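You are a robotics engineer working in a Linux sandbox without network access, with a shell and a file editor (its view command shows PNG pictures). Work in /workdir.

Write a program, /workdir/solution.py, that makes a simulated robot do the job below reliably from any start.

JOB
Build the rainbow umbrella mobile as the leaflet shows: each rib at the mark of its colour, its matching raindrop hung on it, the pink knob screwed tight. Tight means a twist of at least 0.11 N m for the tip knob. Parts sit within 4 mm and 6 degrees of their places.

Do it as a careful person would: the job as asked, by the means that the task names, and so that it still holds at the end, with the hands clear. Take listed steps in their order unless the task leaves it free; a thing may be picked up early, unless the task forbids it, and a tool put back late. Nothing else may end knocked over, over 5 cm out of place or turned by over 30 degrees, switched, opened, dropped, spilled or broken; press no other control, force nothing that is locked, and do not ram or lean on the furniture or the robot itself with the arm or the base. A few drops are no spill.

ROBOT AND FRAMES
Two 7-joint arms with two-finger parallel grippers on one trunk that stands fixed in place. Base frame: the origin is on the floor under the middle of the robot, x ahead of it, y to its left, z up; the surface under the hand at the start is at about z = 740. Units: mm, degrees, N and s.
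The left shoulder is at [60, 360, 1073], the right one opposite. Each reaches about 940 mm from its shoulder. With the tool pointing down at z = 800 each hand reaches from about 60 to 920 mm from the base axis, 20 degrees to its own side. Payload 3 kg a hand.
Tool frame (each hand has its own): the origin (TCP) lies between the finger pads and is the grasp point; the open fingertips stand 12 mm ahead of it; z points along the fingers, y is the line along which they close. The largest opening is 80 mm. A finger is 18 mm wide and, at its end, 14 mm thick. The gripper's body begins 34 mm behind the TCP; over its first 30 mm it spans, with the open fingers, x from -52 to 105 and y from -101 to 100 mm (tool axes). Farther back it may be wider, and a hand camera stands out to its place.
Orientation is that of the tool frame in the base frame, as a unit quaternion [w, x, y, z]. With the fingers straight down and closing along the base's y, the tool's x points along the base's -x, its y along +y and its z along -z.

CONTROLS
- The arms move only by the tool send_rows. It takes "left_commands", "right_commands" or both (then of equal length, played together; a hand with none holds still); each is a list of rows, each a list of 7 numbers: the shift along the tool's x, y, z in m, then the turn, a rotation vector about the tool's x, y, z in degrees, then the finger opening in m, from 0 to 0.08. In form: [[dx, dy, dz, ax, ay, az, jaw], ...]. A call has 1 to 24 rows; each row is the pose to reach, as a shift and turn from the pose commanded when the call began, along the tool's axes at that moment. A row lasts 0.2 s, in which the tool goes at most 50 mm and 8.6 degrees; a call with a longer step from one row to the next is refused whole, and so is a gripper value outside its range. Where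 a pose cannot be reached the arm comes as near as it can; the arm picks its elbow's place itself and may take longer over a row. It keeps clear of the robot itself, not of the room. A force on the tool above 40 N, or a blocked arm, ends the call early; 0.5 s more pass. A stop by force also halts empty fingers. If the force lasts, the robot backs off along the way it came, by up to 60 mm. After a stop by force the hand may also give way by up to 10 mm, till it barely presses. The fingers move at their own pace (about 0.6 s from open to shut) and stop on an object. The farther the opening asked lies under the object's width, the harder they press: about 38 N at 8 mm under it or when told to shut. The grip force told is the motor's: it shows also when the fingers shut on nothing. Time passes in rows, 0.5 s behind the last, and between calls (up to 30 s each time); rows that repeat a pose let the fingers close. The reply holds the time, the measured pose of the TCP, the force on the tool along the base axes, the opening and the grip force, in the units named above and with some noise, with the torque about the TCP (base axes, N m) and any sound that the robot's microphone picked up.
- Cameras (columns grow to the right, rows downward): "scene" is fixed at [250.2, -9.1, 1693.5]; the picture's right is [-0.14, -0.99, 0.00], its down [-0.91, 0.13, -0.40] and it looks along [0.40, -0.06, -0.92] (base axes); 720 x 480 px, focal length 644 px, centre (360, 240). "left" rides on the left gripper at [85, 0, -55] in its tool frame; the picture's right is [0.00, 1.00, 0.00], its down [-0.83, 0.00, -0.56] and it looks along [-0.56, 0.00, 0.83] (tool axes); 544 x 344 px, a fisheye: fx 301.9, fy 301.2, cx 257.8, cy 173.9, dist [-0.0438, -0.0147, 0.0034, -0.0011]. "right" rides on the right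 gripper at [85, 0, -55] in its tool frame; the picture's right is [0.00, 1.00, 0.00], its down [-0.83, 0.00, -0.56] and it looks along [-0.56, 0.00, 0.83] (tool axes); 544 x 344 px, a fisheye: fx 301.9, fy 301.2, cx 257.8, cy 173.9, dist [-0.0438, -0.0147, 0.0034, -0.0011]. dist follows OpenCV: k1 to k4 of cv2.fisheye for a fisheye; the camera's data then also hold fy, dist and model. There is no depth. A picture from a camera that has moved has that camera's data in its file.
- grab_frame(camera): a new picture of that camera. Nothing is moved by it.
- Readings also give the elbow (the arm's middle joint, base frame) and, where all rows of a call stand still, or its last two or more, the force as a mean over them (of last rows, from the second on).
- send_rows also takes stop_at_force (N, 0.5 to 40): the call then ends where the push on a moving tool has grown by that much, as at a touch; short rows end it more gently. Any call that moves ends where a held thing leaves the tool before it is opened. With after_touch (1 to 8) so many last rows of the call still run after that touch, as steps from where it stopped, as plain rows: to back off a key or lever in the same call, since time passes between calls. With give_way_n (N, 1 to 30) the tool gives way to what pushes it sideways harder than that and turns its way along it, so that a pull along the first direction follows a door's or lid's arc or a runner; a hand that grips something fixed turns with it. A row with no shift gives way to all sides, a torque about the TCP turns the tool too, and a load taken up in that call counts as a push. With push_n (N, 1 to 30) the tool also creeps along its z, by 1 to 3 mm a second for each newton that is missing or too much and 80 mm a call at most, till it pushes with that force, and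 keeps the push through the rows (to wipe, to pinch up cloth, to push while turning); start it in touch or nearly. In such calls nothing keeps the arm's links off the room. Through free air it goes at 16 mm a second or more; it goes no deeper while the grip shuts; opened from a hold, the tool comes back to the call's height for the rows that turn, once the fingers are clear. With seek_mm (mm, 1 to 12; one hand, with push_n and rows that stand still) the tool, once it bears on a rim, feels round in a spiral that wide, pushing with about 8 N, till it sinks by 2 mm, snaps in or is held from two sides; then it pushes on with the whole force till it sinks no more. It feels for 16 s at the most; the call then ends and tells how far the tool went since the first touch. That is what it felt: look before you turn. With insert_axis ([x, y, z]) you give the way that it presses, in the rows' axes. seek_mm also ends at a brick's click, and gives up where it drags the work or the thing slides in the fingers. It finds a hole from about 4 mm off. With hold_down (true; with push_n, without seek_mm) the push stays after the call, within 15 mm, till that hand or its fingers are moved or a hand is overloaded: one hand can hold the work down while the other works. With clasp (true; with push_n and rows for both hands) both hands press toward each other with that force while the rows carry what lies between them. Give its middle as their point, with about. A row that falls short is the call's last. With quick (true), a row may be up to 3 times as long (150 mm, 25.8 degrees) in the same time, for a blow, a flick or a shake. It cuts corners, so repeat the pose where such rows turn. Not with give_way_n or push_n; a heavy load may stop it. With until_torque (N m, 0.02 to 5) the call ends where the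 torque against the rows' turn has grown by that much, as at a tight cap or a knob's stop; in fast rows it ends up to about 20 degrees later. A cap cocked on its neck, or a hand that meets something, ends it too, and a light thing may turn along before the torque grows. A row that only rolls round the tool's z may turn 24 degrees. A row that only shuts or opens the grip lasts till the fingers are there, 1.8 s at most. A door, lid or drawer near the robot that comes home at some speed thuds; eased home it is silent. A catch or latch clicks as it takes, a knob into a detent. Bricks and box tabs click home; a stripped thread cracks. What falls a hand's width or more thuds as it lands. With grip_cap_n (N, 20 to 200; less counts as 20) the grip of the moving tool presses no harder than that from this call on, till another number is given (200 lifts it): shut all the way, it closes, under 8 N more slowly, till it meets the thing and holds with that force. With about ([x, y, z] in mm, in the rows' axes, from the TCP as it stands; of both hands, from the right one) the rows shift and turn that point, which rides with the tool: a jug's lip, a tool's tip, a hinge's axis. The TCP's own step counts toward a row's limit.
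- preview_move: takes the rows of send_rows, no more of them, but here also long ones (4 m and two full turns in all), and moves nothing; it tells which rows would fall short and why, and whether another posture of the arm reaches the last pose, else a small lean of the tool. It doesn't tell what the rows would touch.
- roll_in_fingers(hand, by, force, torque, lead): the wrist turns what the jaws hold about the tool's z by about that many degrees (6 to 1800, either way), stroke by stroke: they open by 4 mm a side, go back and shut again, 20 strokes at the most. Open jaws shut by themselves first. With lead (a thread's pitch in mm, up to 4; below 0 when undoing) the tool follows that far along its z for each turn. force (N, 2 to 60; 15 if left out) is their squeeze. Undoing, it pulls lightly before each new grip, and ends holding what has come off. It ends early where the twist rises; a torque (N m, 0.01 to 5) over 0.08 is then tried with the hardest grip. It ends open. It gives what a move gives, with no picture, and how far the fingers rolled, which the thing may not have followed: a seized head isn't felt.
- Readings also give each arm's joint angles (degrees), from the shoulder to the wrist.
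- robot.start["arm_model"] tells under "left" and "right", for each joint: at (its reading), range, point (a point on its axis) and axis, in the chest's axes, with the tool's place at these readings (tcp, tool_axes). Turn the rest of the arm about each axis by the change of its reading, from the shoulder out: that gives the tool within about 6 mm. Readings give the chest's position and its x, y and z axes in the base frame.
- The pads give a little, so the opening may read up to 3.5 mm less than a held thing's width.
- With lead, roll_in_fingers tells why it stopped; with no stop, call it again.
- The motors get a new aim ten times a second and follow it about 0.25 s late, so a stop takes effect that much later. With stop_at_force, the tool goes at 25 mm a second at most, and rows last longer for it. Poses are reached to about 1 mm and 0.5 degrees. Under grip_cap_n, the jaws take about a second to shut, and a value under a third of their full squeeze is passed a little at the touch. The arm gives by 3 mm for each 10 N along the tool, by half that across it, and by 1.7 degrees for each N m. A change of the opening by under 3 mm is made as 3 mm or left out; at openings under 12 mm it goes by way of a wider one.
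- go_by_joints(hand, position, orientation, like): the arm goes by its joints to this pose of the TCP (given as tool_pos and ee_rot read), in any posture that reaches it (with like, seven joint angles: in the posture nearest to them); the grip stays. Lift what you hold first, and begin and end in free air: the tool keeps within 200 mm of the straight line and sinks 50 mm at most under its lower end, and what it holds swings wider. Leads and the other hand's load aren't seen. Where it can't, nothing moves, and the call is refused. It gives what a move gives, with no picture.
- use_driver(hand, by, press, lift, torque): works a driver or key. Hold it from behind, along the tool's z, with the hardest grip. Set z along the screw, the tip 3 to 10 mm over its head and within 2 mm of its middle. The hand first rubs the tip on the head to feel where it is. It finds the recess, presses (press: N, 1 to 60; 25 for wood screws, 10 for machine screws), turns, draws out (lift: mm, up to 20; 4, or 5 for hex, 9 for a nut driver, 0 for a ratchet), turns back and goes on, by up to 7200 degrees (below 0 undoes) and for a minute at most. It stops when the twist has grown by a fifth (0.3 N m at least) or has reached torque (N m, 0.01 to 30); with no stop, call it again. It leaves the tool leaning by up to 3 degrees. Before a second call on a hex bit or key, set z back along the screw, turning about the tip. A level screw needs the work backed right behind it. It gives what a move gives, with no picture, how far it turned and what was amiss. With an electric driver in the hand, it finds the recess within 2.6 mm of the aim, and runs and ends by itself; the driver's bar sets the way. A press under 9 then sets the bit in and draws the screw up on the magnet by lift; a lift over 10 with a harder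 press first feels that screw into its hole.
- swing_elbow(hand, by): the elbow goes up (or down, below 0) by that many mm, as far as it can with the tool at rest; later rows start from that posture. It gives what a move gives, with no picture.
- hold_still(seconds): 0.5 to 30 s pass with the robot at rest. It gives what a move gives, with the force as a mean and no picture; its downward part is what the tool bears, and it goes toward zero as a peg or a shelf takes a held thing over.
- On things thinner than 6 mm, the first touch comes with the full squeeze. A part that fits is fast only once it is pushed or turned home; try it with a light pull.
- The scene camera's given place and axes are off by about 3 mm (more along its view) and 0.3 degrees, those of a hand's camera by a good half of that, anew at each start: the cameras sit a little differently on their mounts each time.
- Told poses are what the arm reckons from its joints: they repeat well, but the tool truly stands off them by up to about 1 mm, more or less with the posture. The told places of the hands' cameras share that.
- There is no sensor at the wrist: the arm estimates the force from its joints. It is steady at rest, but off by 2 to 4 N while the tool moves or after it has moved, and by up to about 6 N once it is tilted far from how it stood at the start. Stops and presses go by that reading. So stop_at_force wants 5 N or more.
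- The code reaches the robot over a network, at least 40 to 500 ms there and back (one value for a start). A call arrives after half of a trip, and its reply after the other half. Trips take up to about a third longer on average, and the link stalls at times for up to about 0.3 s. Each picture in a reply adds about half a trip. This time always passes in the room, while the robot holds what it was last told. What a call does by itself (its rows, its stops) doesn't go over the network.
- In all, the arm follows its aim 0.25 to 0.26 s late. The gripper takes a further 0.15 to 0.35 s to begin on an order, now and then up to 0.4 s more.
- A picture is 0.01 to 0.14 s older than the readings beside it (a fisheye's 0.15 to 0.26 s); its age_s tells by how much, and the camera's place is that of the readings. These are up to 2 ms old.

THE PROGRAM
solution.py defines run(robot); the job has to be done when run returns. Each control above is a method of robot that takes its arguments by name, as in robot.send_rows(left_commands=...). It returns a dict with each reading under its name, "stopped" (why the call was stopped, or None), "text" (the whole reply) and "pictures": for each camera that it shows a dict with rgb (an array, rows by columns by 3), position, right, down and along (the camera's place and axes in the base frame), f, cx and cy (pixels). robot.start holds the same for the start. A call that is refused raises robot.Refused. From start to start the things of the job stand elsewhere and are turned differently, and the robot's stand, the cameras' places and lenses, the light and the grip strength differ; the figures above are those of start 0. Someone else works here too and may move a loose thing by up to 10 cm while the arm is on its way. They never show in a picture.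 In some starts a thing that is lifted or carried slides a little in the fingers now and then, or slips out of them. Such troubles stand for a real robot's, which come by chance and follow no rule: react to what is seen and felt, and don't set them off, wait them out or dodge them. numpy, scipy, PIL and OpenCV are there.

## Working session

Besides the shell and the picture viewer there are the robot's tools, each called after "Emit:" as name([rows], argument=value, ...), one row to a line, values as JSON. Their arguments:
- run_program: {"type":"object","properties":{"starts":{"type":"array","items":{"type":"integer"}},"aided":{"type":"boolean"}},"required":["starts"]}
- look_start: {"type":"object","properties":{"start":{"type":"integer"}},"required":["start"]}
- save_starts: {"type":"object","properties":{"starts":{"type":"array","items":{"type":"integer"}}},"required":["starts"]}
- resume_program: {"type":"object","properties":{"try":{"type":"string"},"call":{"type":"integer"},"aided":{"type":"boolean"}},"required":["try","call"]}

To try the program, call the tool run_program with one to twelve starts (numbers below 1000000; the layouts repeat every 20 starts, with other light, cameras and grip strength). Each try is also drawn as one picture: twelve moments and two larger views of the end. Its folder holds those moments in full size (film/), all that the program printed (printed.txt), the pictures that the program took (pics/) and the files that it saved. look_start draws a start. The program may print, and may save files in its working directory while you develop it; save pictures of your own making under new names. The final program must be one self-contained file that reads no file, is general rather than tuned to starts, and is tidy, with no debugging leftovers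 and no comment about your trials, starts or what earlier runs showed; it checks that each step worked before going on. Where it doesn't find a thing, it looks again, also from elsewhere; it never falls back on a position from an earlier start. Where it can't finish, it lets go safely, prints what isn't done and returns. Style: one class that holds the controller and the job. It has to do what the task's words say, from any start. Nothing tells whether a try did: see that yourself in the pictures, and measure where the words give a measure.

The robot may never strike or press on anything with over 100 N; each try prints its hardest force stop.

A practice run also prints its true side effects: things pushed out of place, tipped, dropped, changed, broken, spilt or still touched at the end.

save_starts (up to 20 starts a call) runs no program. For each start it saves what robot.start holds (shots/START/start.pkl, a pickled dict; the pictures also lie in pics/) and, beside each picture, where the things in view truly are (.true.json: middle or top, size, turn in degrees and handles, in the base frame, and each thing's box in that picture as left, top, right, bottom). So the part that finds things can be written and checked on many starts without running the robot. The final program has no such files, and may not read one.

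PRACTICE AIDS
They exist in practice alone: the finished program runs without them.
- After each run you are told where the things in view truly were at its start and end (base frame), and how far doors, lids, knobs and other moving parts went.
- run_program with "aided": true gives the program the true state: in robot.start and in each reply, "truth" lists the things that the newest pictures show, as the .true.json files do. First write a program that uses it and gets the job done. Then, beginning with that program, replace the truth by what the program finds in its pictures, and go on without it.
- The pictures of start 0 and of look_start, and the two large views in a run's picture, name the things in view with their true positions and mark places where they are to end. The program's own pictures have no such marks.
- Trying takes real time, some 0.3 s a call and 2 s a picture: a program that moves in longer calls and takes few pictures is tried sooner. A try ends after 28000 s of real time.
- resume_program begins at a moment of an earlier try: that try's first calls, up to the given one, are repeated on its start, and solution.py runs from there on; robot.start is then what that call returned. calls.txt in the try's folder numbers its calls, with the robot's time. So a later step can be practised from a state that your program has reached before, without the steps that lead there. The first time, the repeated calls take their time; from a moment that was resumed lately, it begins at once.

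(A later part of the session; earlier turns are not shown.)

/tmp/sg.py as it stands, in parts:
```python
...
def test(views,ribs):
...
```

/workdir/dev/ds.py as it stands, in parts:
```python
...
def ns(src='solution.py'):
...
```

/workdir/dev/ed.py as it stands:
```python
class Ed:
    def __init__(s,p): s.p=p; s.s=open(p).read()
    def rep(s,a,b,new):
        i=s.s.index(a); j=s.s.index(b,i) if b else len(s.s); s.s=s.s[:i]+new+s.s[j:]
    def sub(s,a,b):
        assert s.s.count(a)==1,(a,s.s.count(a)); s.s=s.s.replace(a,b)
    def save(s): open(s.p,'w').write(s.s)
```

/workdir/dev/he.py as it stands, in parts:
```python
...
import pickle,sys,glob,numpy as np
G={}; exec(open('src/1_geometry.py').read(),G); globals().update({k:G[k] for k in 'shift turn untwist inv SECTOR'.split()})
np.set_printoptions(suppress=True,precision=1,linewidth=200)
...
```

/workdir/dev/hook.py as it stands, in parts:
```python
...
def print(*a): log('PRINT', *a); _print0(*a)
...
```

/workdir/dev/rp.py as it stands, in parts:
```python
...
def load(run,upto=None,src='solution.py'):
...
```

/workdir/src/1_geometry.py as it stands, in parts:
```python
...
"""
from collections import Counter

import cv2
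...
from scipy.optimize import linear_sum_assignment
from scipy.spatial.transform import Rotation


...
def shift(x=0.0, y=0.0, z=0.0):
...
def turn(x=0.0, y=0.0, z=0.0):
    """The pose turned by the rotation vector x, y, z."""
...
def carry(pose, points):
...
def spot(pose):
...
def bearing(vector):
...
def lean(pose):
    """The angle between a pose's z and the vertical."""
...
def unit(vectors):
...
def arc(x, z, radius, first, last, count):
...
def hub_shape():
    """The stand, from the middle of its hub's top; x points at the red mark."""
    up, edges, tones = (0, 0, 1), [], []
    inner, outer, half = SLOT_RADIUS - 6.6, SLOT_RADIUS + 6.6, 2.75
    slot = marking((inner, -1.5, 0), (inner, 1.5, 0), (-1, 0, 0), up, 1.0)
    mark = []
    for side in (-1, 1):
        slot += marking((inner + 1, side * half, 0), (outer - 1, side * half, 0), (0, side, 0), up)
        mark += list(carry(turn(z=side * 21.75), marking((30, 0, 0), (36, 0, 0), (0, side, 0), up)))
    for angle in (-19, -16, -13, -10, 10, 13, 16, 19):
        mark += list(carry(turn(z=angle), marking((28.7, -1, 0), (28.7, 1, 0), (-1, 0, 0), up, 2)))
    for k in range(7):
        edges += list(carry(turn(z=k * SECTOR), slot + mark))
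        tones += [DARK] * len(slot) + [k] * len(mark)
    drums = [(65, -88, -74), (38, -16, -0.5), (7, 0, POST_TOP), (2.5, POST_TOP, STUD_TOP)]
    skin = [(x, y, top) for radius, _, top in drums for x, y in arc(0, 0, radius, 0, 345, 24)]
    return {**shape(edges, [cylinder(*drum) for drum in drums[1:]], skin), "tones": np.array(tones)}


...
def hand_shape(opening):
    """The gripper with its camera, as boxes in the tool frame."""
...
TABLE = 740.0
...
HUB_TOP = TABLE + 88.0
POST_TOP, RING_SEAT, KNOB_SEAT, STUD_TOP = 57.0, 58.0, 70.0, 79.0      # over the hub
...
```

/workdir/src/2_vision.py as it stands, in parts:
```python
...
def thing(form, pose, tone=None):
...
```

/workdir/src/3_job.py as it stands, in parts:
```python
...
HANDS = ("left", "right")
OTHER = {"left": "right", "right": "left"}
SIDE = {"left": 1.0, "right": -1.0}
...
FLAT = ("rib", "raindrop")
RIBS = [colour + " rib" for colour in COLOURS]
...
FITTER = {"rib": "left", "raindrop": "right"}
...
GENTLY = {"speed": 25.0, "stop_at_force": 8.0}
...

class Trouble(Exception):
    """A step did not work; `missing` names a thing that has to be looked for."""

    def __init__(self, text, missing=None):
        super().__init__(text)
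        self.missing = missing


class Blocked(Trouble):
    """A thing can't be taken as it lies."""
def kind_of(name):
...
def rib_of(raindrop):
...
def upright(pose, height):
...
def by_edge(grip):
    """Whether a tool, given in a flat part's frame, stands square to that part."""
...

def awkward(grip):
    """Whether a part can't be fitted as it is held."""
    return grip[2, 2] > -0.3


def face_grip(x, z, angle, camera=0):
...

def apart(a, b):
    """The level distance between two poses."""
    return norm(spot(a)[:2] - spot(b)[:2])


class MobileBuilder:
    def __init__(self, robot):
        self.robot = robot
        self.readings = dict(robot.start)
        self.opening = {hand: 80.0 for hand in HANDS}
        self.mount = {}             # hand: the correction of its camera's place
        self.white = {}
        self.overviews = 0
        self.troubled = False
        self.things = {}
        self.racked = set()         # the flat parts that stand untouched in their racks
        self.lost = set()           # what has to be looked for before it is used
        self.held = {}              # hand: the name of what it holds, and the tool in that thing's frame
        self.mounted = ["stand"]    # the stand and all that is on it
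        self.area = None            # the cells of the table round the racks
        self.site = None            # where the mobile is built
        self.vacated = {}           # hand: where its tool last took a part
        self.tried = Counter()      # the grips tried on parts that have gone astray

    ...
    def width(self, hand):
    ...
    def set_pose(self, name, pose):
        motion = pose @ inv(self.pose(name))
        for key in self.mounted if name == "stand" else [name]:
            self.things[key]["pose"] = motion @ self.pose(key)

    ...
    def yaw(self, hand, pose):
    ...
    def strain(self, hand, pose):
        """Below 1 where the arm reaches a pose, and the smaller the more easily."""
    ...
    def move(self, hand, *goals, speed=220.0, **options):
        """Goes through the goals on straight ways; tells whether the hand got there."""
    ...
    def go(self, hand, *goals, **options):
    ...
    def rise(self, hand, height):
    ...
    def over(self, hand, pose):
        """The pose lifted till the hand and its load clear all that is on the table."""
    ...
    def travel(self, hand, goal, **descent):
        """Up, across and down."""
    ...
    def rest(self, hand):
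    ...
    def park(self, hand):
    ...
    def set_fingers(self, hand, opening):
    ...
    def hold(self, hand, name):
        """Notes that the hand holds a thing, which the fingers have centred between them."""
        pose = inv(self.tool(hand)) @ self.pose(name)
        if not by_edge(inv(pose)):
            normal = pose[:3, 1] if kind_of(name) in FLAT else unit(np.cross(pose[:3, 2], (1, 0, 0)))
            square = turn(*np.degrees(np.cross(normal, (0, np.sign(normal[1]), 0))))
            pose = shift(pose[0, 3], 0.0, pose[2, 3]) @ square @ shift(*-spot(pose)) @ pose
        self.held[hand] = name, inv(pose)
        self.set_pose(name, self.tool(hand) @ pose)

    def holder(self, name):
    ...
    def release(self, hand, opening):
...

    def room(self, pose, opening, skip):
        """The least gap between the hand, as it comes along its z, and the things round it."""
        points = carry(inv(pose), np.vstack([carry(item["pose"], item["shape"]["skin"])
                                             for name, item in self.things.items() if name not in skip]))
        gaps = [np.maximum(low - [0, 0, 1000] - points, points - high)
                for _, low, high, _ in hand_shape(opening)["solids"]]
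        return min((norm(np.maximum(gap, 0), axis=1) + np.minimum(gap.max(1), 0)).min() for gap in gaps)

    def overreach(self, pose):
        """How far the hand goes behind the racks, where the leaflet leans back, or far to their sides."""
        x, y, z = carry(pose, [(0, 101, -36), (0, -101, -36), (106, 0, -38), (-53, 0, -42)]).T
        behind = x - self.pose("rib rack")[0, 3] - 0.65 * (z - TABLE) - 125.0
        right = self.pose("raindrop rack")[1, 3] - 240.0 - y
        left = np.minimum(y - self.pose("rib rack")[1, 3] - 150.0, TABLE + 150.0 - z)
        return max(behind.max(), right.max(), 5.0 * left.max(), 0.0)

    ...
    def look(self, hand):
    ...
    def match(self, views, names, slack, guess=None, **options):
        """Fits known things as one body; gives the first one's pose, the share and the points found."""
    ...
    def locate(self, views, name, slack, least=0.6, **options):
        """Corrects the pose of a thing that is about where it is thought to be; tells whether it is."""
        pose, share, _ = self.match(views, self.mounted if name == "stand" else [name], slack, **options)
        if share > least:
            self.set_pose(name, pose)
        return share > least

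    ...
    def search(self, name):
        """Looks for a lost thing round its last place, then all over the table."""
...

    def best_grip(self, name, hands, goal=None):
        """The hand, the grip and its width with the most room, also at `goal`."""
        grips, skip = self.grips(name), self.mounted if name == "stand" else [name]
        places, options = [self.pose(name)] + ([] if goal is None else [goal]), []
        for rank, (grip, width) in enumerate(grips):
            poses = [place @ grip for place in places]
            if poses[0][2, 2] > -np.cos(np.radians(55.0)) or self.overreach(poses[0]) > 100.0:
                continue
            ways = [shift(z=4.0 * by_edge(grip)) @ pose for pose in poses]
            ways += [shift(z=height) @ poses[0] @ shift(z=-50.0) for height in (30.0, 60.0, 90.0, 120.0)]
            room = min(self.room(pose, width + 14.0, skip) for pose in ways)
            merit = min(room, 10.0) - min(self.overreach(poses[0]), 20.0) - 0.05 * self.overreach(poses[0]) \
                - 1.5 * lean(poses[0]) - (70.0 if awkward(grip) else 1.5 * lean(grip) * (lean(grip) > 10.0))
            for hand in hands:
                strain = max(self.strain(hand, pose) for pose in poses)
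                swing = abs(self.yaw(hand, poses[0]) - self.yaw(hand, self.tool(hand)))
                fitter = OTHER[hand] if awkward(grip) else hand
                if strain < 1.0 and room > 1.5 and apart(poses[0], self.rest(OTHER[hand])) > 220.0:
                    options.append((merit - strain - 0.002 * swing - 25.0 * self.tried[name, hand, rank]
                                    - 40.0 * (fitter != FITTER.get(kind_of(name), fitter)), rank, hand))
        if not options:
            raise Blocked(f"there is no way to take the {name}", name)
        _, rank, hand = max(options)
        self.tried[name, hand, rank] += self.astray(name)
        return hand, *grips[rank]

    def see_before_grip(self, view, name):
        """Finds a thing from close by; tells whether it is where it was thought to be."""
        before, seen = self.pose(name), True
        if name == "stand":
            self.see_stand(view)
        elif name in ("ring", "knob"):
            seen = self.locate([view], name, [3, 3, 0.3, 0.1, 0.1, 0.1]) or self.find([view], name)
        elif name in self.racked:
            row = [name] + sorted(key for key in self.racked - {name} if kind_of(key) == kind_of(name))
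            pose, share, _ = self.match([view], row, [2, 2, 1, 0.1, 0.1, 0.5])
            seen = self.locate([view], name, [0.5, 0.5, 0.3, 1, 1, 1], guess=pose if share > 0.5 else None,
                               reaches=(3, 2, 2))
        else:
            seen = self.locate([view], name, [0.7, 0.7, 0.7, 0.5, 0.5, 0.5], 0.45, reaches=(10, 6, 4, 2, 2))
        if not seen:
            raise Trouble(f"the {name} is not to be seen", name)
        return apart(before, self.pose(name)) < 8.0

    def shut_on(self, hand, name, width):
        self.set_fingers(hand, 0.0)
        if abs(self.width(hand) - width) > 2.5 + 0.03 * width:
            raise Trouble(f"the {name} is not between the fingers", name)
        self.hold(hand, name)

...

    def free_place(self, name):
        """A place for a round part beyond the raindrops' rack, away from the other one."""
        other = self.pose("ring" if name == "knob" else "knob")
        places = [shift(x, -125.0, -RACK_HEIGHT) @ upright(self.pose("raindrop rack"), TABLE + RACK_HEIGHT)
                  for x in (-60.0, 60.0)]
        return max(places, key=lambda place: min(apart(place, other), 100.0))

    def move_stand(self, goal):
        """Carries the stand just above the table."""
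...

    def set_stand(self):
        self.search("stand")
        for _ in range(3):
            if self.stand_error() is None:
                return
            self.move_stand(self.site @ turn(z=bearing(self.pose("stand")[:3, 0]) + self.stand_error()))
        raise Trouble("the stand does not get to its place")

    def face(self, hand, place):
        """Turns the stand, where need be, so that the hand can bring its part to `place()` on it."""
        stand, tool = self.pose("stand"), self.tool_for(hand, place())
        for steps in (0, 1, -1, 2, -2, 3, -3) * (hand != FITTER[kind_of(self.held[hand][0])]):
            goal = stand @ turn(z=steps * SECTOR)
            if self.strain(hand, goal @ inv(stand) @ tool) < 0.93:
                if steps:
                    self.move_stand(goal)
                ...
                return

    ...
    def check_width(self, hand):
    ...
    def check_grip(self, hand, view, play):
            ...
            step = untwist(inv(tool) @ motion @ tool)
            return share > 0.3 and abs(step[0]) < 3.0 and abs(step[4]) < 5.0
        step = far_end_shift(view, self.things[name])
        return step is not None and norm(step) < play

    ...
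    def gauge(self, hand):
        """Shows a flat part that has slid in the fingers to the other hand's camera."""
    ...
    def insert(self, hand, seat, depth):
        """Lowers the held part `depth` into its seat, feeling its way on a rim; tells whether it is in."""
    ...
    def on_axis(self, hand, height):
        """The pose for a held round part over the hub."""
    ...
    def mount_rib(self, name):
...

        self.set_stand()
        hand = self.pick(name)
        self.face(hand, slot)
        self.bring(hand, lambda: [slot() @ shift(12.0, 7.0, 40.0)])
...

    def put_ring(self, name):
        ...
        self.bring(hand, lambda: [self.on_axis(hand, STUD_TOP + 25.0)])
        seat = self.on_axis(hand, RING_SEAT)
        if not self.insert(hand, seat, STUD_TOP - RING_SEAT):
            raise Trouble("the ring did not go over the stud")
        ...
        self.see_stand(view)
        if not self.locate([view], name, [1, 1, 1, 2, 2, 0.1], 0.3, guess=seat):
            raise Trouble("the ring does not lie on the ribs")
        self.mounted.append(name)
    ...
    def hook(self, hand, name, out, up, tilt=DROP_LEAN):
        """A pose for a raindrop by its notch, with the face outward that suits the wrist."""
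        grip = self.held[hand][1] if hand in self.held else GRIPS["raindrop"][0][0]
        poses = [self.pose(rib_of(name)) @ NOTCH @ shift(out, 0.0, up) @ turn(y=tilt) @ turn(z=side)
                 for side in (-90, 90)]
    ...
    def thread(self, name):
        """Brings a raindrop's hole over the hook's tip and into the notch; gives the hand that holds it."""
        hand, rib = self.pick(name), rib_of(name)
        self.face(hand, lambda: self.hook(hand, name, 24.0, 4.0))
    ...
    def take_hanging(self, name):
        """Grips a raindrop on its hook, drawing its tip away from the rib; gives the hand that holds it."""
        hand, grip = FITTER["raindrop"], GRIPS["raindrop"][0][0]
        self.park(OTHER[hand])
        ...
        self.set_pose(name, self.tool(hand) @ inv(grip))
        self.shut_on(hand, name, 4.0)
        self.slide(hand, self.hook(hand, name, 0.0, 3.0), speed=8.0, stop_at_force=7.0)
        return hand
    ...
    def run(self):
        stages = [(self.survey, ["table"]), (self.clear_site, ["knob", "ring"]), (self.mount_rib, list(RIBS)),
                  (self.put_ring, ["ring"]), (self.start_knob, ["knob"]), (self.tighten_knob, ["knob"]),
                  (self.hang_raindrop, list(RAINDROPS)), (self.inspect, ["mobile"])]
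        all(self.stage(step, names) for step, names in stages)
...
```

View /workdir/v/a.png

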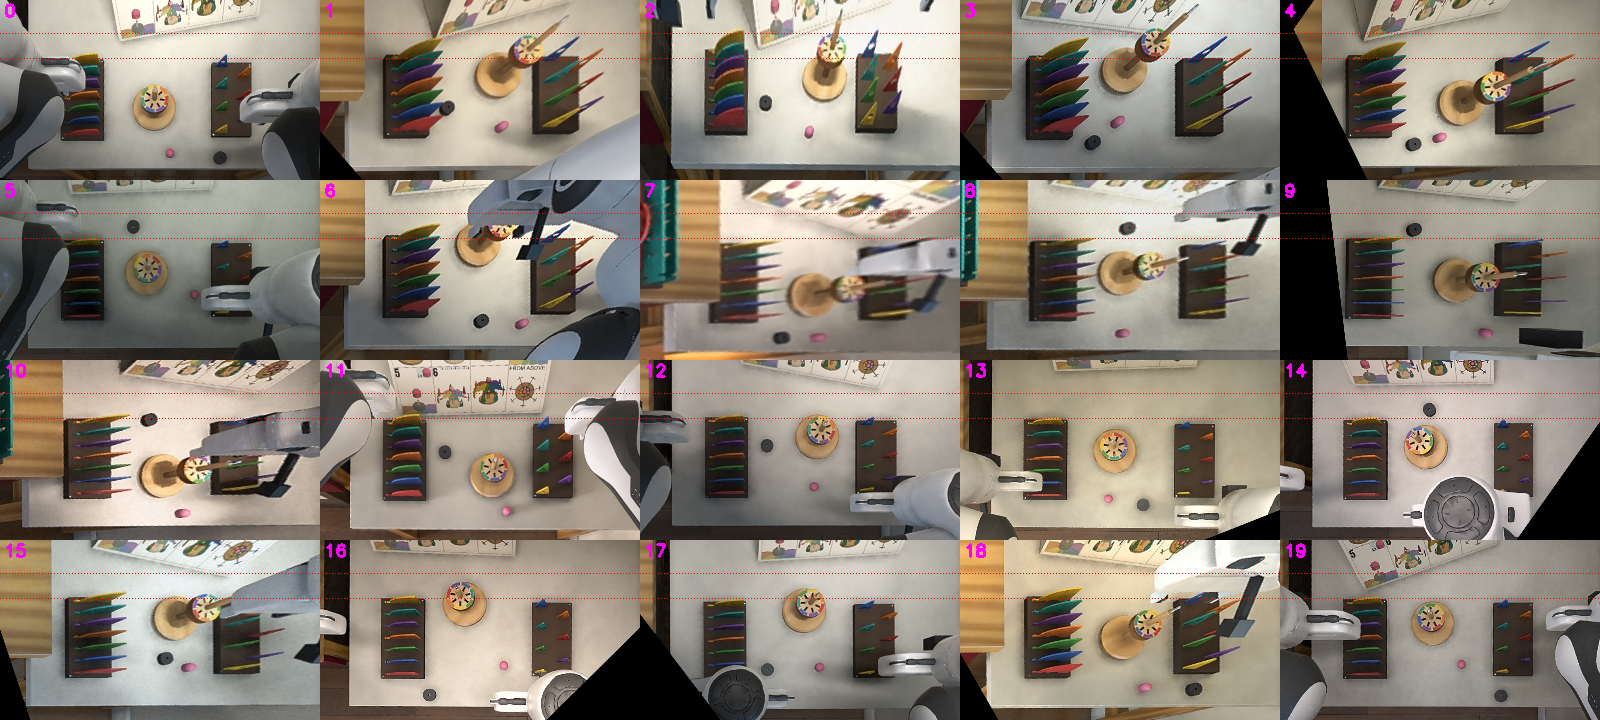

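```bash
cd /workdir; cat > /tmp/e4.py <<'E'
import sys; sys.path.insert(0,'dev')
from ed import Ed
e=Ed('src/1_geometry.py')
e.sub('from collections import Counter\n','from collections import Counter, namedtuple\n')
e.sub('from scipy.spatial.transform import Rotation\n','from scipy.spatial import KDTree\nfrom scipy.spatial.transform import Rotation\n')
e.sub("for x, y in arc(0, 0, radius, 0, 345, 24)]","for x, y in arc(0, 0, radius, 0, 352.5, 48)]")
e.save()
e=Ed('src/3_job.py')
e.rep('def awkward(grip):','def apart(a, b):','''def face_grip(x, z, angle, camera=0, use=FIT):
    return Grip(shift(x, 0, z) @ turn(y=angle) @ turn(z=camera) @ turn(x=180), 4.0, use)


def edge_grips(x, z, width, angles, use):
    return [Grip(shift(x, 0, z) @ turn(y=angle) @ turn(z=side) @ turn(y=90) @ shift(z=-10.5), width, use)
            for angle in angles for side in (-90, 90)]


def round_grips(height, width):
    return [Grip(shift(z=height) @ turn(z=angle) @ turn(x=180), width, FIT) for angle in range(0, 360, 15)]


GRIPS = {
    "rib": [Grip(shift(17, 0, 49 + 0.6 * abs(angle)) @ turn(x=180 + angle), 4.0, FIT) for angle in (0, -5, 5)],
    "raindrop": [face_grip(0, 35, 0, camera) for camera in (0, 180)],
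    "ring": round_grips(14.5, 36.0),
    "knob": round_grips(16.0, 25.0),
}
# For parts that have fallen.
SPARE_GRIPS = {
    "rib": [face_grip(x, z, angle) for x, z in ((17, 49), (38, 43)) for angle in (-20, 0, 20)]
    + [face_grip(x, z, angle, 180, PASS) for x, z, angle in ((-10, 12, -90), (-10, 8, -120), (-2, -9, -150))]
    + [face_grip(x, z, angle + more, camera, LAY) for camera in (0, 180) for more in (-25, 0, 25)
       for x, z, angle in ((-6, 52, -30), (55, 33, 40), (86, 3, 100), (50, 5, 170), (0, -8, 200))]
    + edge_grips(0, -13, 12.0, (0, -10, 10), PASS) + edge_grips(0, -13, 12.0, (170, 180, 190), LAY)
    + edge_grips(18, 27.5, 55.0, (78, 90, 102, 258, 270, 282), LAY)
    + edge_grips(88, 4, 8.5, (70, 90, 110, 250, 270, 290), LAY),
    "raindrop": [face_grip(0, 33, angle, camera) for angle in (-22, 22) for camera in (0, 180)]
    + [face_grip(*arc(0, -27, 16, 90 - angle, 0, 1)[0], angle, 180 * (angle < 0), PASS)
       for angle in (-150, -120, -90, 90, 120, 150)]
    + [face_grip(0, 30, angle, camera, LAY) for angle in (-90, -55, 55, 90) for camera in (0, 180)]
    + [face_grip(0, -43, angle, camera, LAY) for angle in (150, 180, 210) for camera in (0, 180)]
    + edge_grips(0, -27, 36.0, (0, -12, 12, -24, 24), PASS) + edge_grips(0, -27, 36.0, (160, 180, 200), LAY)
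    + edge_grips(0, 10, 19.0, (0, -14, 14, 166, 180, 194), LAY),
}


''')
e.sub('''class Trouble(Exception):''','''# A grip: the tool in a part's frame, the width between the fingers and what can be done so.
# The part can be fitted as it is held, or passed to the other hand, or only laid out elsewhere.
Grip = namedtuple("Grip", "tool width use")
FIT, PASS, LAY = 0, 1, 2


class Trouble(Exception):''')
e.sub('''        self.mounted = ["stand"] ''','''        self.grip = {}              # hand: the grip that it last shut with
        self.mounted = ["stand"] ''')
e.rep('''    def room(self, pose, opening, skip):''','''    def overreach(''','''    def skin(self, names):
        return np.vstack([carry(self.pose(name), self.things[name]["shape"]["skin"]) for name in names])

    def body(self, name):
        """The things that move with a thing."""
        return self.mounted if name == "stand" else [name]

    def surroundings(self, name):
        return self.skin([key for key in self.things if key not in self.body(name)])

''')
e.sub('''for key in self.mounted if name == "stand" else [name]:''','''for key in self.body(name):''')
e.sub('''self.match(views, self.mounted if name == "stand" else [name], slack, **options)''','''self.match(views, self.body(name), slack, **options)''')
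e.sub('''def apart(a, b):''','''def room(tool, opening, points):
    """The least gap between points and the hand as it comes along its z."""
    points = carry(inv(tool), points)
    gaps = [np.maximum(low - [0, 0, 1000] - points, points - high) for _, low, high, _ in hand_shape(opening)["solids"]]
    return min((norm(np.maximum(gap, 0), axis=1) + np.minimum(gap.max(1), 0)).min() for gap in gaps)


def apart(a, b):''')
e.rep('''    def best_grip(self''','''    def see_before_grip(''','''    def access(self, hands, grip, tool, points):
        """For each of the hands that gets at this pose of the tool, how well it does."""
        if tool[2, 2] > -np.cos(np.radians(55.0)) or self.overreach(tool) > 100.0:
            return {}
        hands = [hand for hand in hands
                 if self.strain(hand, tool) < 1.0 and apart(tool, self.rest(OTHER[hand])) > 220.0]
        gap = 10.0 * bool(hands)
        for pose in (shift(z=4.0 * by_edge(grip.tool)) @ tool,
                     *(shift(z=height) @ tool @ shift(z=-50.0) for height in (30.0, 60.0, 90.0, 120.0))):
            if gap > 1.5:
                gap = min(gap, room(pose, grip.width + 14.0, points))
        merit = gap - min(self.overreach(tool), 20.0) - 0.05 * self.overreach(tool) - 1.5 * lean(tool)
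        return {hand: merit - self.strain(hand, tool) for hand in hands if gap > 1.5}

    def best_grip(self, name, hands=HANDS, goal=None, worst=LAY):
        """The hand and the grip that suit best, also at `goal`; None if there are none."""
        grips, points, options = self.grips(name), self.surroundings(name), []
        for rank, grip in enumerate(grips):
            tool = self.pose(name) @ grip.tool
            merits = self.access(hands if grip.use <= worst else [], grip, tool, points)
            for hand in merits if goal is None else self.access(merits, grip, goal @ grip.tool, points):
                fitter = OTHER[hand] if grip.use == PASS else hand
                cost = 70.0 * grip.use or 1.5 * lean(grip.tool) * (lean(grip.tool) > 10.0)
                cost += 40.0 * (fitter != FITTER.get(kind_of(name), fitter)) + 25.0 * self.tried[name, hand, rank]
                cost += 0.002 * abs(self.yaw(hand, tool) - self.yaw(hand, self.tool(hand)))
                options.append((merits[hand] - cost, rank, hand))
        if not options:
            return None
        _, rank, hand = max(options)
        return hand, rank

    def would_do(self, moved, pose, test):
        """Whether a thing would stand free at another pose, and `test()` hold."""
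        before = self.pose(moved)
        self.set_pose(moved, shift(z=6.0) @ pose)
        free = KDTree(self.surroundings(moved)).query(self.skin(self.body(moved)))[0].min() > 5.5
        self.set_pose(moved, pose)
        result = free and test()
        self.set_pose(moved, before)
        return result

    def make_way(self, name):
        """Moves the stand aside, between the racks, so that a part near it can be taken."""
        stand, middle = self.pose("stand"), shift(self.pose("rib rack")[0, 3], self.site[1, 3], HUB_TOP)
        places = [shift(x, y) @ middle @ turn(z=bearing(stand[:3, 0]))
                  for x in (-130, -85, -40, 0, 45) for y in (-50, 0, 45, 85)]
        for worst in (PASS, LAY):
            for place in sorted(places, key=lambda place: apart(place, stand)):
                if apart(place, self.pose(name)) > apart(stand, self.pose(name)) + 20.0 \\
                        and all(self.best_grip("stand", [hand], place) for hand in HANDS) \\
                        and self.would_do("stand", place, lambda: self.best_grip(name, worst=worst)):
                    self.move_stand(place)
                    raise Trouble(f"the stand was in the way of the {name}", name)

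    def lay_out(self, hand):
        """Puts a part that can't be used as it is held on a rack, turned so that it can be taken better."""
        name, grip = self.held[hand]
        start = self.vacated[hand] @ inv(grip)
        skin = carry(start, self.things[name]["shape"]["skin"])
        foot = shift(*((skin.min(0) + skin.max(0)) / 2)[:2], skin[:, 2].min())
        for angle in sorted(range(-180, 180, 30), key=abs):
            for rack in (kind_of(name), *FLAT):
                for x in (0.0, -55.0, 55.0):
                    pose = shift(x, 0.0, 0.5) @ shift(*spot(self.pose(rack + " rack"))) @ turn(z=angle) @ inv(foot) @ start
                    if self.access([hand], self.grip[hand], pose @ grip, self.surroundings(name)) \\
                            and self.would_do(name, pose, lambda: self.best_grip(name, worst=PASS)):
                        self.set_down(hand, pose @ grip)
                        raise Trouble(f"the {name} had to be laid out", name)
        self.set_down(hand, self.vacated[hand])
        raise Blocked(f"there is no room to lay out the {name}", name)

''')
e.rep('''    def shut_on(self''','''    def free_place(''','''    def shut_on(self, hand, name, grip):
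        self.set_fingers(hand, 0.0)
        if abs(self.width(hand) - grip.width) > 2.5 + 0.03 * grip.width:
            raise Trouble(f"the {name} is not between the fingers", name)
        self.grip[hand] = grip
        self.hold(hand, name)

    def take(self, name, hands, goal):
        """Looks at a thing from close by and grips it; gives the hand."""
        astray = self.astray(name)
        for _ in range(3):
            choice = self.best_grip(name, hands, goal)
            if choice is None:
                if name != "stand":
                    self.make_way(name)
                raise Blocked(f"there is no way to take the {name}", name)
            hand, grip = choice[0], self.grips(name)[choice[1]]
            self.park(OTHER[hand])
            self.opening[hand] = grip.width + 14.0
            self.tried[(name, *choice)] += astray
            self.travel(hand, self.pose(name) @ grip.tool @ shift(z=-50.0), **(GENTLY if astray else {}))
            if self.see_before_grip(self.look(hand), name):
                break
        else:
            raise Trouble(f"the {name} does not stay put")
        tool = self.pose(name) @ grip.tool
        if by_edge(grip.tool):
            self.move(hand, tool @ shift(z=-8.0), **GENTLY)
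            self.move(hand, tool @ shift(z=4.0), speed=8.0, stop_at_force=7.0)
            self.set_pose(name, self.tool(hand) @ inv(grip.tool))
        elif not self.move(hand, tool, **GENTLY):
            raise Trouble(f"the fingers met something at the {name}", name)
        self.shut_on(hand, name, grip)
        if name != "stand":
            self.vacated[hand] = self.tool(hand)
        if kind_of(name) in FLAT:
            self.racked.discard(name)
            self.rise(hand, 25.0)
        return hand

    def hand_over(self, hand):
        """Passes a flat part to the other hand, both leaning alike; gives that hand."""
        (name, own), other = self.held[hand], OTHER[hand]
        pose, axis = shift(*spot(self.site)[:2], 1040.0), own[:3, 2]
        pose[:3, :3] = Rotation.align_vectors([(0, -SIDE[hand], 0), (0, 0, -1)],
                                              unit(np.array([axis + (0, 0, 1), axis - (0, 0, 1)])))[0].as_matrix()
        self.travel(hand, pose @ shift(*-spot(own)) @ own)
        self.check_width(hand)
        grip = min(GRIPS[kind_of(name)], key=lambda grip: lean(grip.tool) + self.strain(other, self.pose(name) @ grip.tool))
        self.opening[other] = 26.0
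        self.travel(other, self.pose(name) @ grip.tool @ shift(z=-50.0))
        if not self.locate([self.look(other)], name, [2, 2, 2, 3, 3, 3], 0.4, reaches=(20, 12, 8, 5, 3, 2)):
            raise Trouble(f"the {name} is not to be made out in the fingers")
        self.hold(hand, name)
        self.go(other, self.pose(name) @ grip.tool, **GENTLY)
        self.shut_on(other, name, grip)
        self.release(hand, self.width(hand) + 14.0)
        self.rise(hand, 60.0)
        return other

    def pick(self, name, hands=HANDS, goal=None):
        """Gets a thing into a hand, held as it is needed; gives that hand."""
        self.search(name)
        hand, unsure = self.holder(name), self.astray(name)
        if hand and name in ("ring", "knob"):
            self.set_down(hand, self.vacated[hand])
        hand = self.holder(name) or self.take(name, hands, goal)
        self.park(OTHER[hand])
        if self.grip[hand].use == LAY:
            self.lay_out(hand)
        if self.grip[hand].use == PASS:
            hand = self.hand_over(hand)
        if unsure:
            self.gauge(hand)
        return hand

    def set_down(self, hand, tool):
        """Lowers the held part till it stands, with the tool at about this pose, and lets go."""
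        name = self.held[hand][0]
        self.travel(hand, self.over(hand, tool))
        self.check_width(hand)
        self.move(hand, shift(z=-1.0) @ tool, **GENTLY)
        self.release(hand, self.width(hand) + 14.0)
        if name in ("ring", "knob"):
            self.set_pose(name, upright(self.pose(name), TABLE))

''')
e.sub('''GRIPS["raindrop"][0][0]
        poses''','''GRIPS["raindrop"][0].tool
        poses''')
e.sub('''FITTER["raindrop"], GRIPS["raindrop"][0][0]''','''FITTER["raindrop"], GRIPS["raindrop"][0].tool''')
e.sub('''        self.shut_on(hand, name, 4.0)
''','''        self.shut_on(hand, name, GRIPS["raindrop"][0])
''')
e.sub('''            if name in ("ring", "knob"):
                self.set_down(hand, self.vacated[hand])
                break
''','''            if name in ("ring", "knob"):
                break
''')
e.sub("abs(step[0]) < 3.0 and","abs(step[0]) < (5.5 if name == \"ring\" else 3.0) and")
e.sub('''        return step is not None and norm(step) < play''','''        return step is not None and norm(step) < play and abs(self.width(hand) - self.squeezed[hand]) < 0.5''')
e.sub('''        self.held[hand] = name, inv(pose)
''','''        self.held[hand], self.squeezed[hand] = (name, inv(pose)), self.width(hand)
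''')
e.sub('''        self.mounted = ["stand"] ''','''        self.squeezed = {}          # hand: its width when its hold was last checked
        self.mounted = ["stand"] ''')
e.sub('''        seat = self.on_axis(hand, RING_SEAT)
        if not self.insert(hand, seat, STUD_TOP - RING_SEAT):''','''        if not self.insert(hand, self.on_axis(hand, RING_SEAT), STUD_TOP - RING_SEAT):''')
e.sub('''0.3, guess=seat):
            raise Trouble("the ring does not lie on the ribs")''','''0.3, guess=self.pose("stand") @ shift(z=RING_SEAT)):
            raise Trouble("the ring does not lie on the ribs", name)''')
e.sub('''        self.set_stand()
        hand = self.pick(name)
        self.face(hand, slot)''','''        hand = self.pick_for_stand(name)
        self.face(hand, slot)''')
e.s=e.s.replace('''        self.set_stand()
        hand = self.pick(name)
''','''        hand = self.pick_for_stand(name)
''')
e.sub("hand, rib = self.pick(name), rib_of(name)","hand, rib = self.pick_for_stand(name), rib_of(name)")
e.sub('''        self.set_stand()
        self.search(name)
''','''        self.search("stand")
        self.search(name)
''')
e.sub("def set_stand(self):","def set_stand(self, _=None):")
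e.sub('''    def face(self, hand, place):''','''    def pick_for_stand(self, name):
        """Gets a part into a hand and the stand back to its place; gives the hand."""
        if name in self.racked:
            self.set_stand()
        hand = self.pick(name)
        self.set_stand()
        self.park(OTHER[hand])
        return hand

    def face(self, hand, place):''')
e.sub('''(self.clear_site, ["knob", "ring"]), (self.mount_rib, list(RIBS)),
                  (self.put_ring''','''(self.clear_site, ["knob", "ring"]),
                  (self.set_stand, ["stand"]), (self.mount_rib, list(RIBS)),
                  (self.put_ring''')
e.save()
E
python3 /tmp/e4.py && dev/mk.sh && cat > dev/mc.py <<'E'
"""random flat poses by zone: which kind of grip would do"""
import sys,time; sys.path.insert(0,'dev')
from ds import *
G=ns(); globals().update({k:G[k] for k in 'carry spot shift turn brief kind_of by_edge lean HANDS Counter KDTree Trouble'.split()})
def state(run,n):
    st=pickle.load(open(f'runs/{run}/states.pkl','rb')); rec=pickle.load(open(f'runs/{run}/rec.pkl','rb'))
    i=min(k for k in st if len(st[k]['mounted'])==n)
    class Rb: start=rec[0][2]
    b=G['MobileBuilder'](Rb()); vars(b).update(st[i])
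    for t in b.things.values(): t['shape']=G['SHAPES'][t['shape']]
    return b
rng=np.random.default_rng(1)
def verdict(b,nm):
    c=b.best_grip(nm)
    if c: return 'FPL'[b.grips(nm)[c[1]].use]
    b.move_stand=lambda p:None
    try: b.make_way(nm)
    except Trouble: return 'W'
    return '-'
if __name__=='__main__':
  for run in ('020_start401','020_start412'):
    for nm,n in (('purple rib',7),('purple raindrop',16)):
        b=state(run,n); b.racked.discard(nm); R=spot(b.pose(kind_of(nm)+' rack')); s=1 if 'rib' in nm else -1
        for zone,(x0,x1,y0,y1,z) in dict(outer=(-110,110,65,150,742),top=(-90,90,-30,30,759),inner=(-110,110,-150,-65,742),front=(-190,-120,-120,100,742),back=(120,170,-120,100,742)).items():
            C=Counter(); t=time.time()
            while sum(C.values())<20:
                P=shift(R[0]+rng.uniform(x0,x1),R[1]+s*rng.uniform(y0,y1),z)@turn(z=rng.uniform(0,360))@turn(x=rng.choice([-90,90]))@shift(*-b.things[nm]['shape']['skin'].mean(0))
                b.set_pose(nm,P); sk=b.skin([nm])
                if z<750 and (((abs(sk[:,0]-R[0])<112)&(abs(sk[:,1]-R[1])<60)).any() or np.linalg.norm(sk[:,:2]-spot(b.pose('stand'))[:2],axis=1).min()<65): continue
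                C[verdict(b,nm)]+=1
            print(run[-3:],nm[7:],zone,dict(sorted(C.items())),'%.1fs'%((time.time()-t)/20))
E
time python3 dev/mc.py
```

```text
401 rib outer {'-': 10, 'L': 8, 'P': 2} 4.8s
401 rib top {'L': 1, 'P': 19} 0.2s
401 rib inner {'L': 8, 'P': 8, 'W': 4} 0.8s
401 rib front {'L': 7, 'P': 13} 0.1s
401 rib back {'-': 2, 'L': 10, 'P': 8} 0.7s
401 raindrop outer {'-': 1, 'L': 1, 'P': 18} 0.4s
401 raindrop top {'P': 20} 0.1s
401 raindrop inner {'L': 1, 'P': 2, 'W': 17} 1.4s
401 raindrop front {'-': 1, 'L': 1, 'P': 18} 0.4s
401 raindrop back {'-': 1, 'L': 2, 'P': 17} 0.4s
412 rib outer {'-': 12, 'L': 5, 'P': 3} 3.5s
412 rib top {'L': 3, 'P': 17} 0.1s
412 rib inner {'L': 7, 'P': 9, 'W': 4} 0.8s
412 rib front {'L': 9, 'P': 8, 'W': 3} 0.4s
412 rib back {'-': 5, 'L': 11, 'P': 4} 1.4s
412 raindrop outer {'L': 4, 'P': 16} 0.1s
412 raindrop top {'P': 20} 0.1s
412 raindrop inner {'-': 1, 'L': 4, 'P': 1, 'W': 14} 1.3s
412 raindrop front {'-': 1, 'L': 1, 'P': 17, 'W': 1} 0.4s
412 raindrop back {'L': 2, 'P': 18} 0.1s
real	5m47.191s
user	5m45.284s
sys	0m0.455s
```

```bash
cd /workdir; ls; wc -l src/*.py dev/*.py; ls runs | tail -30
```

```text
dev
pics
runs
shots
solution.py
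src
start0
v
   243 src/1_geometry.py
   338 src/2_vision.py
  1043 src/3_job.py
    18 dev/an.py
    50 dev/base.py
    69 dev/cal1.py
    37 dev/cal2.py
    14 dev/dr.py
    18 dev/ds.py
    32 dev/e1.py
    52 dev/e2.py
    51 dev/e3.py
     8 dev/e4.py
     7 dev/ed.py
    15 dev/f1.py
    23 dev/fe.py
    28 dev/fe2.py
    17 dev/fe3.py
    20 dev/fin.py
    27 dev/geo.py
    23 dev/he.py
    86 dev/hook.py
     6 dev/jn.py
    33 dev/k1.py
    12 dev/k2.py
    18 dev/lay.py
    31 dev/mc.py
    16 dev/mont.py
    42 dev/o1.py
    10 dev/o2.py
    18 dev/ov.py
    12 dev/plan.py
    32 dev/ref1.py
    32 dev/ref2.py
    45 dev/ref3.py
    37 dev/ref4.py
    18 dev/ref5.py
    14 dev/rg.py
    12 dev/rh.py
    43 dev/rp.py
    26 dev/slides.py
     7 dev/t0.py
    27 dev/t1.py
    19 dev/t2.py
    11 dev/t3.py
    18 dev/t4.py
    15 dev/t5.py
    22 dev/th.py
    10 dev/tip.py
     6 dev/tr.py
    24 dev/tu.py
    98 dev/x1.py
   119 dev/x2.py
     8 dev/x3.py
    19 dev/x4.py
    21 dev/x5.py
    32 dev/x6.py
     0 dev/x7.py
    27 dev/x8.py
    22 dev/x9.py
    21 dev/yw.py
  3202 total
016_start306
016_start308
016_start310
016_start313
016_start314
016_start315
016_start317
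016_start318
016_start319
017_start305
017_start310
017_start313
018_start0
018_start11
018_start2
018_start3
018_start4
018_start7
019_start0
019_start2
019_start3
019_start4
020_start400
020_start401
020_start402
020_start403
020_start404
020_start407
020_start409
020_start412
```

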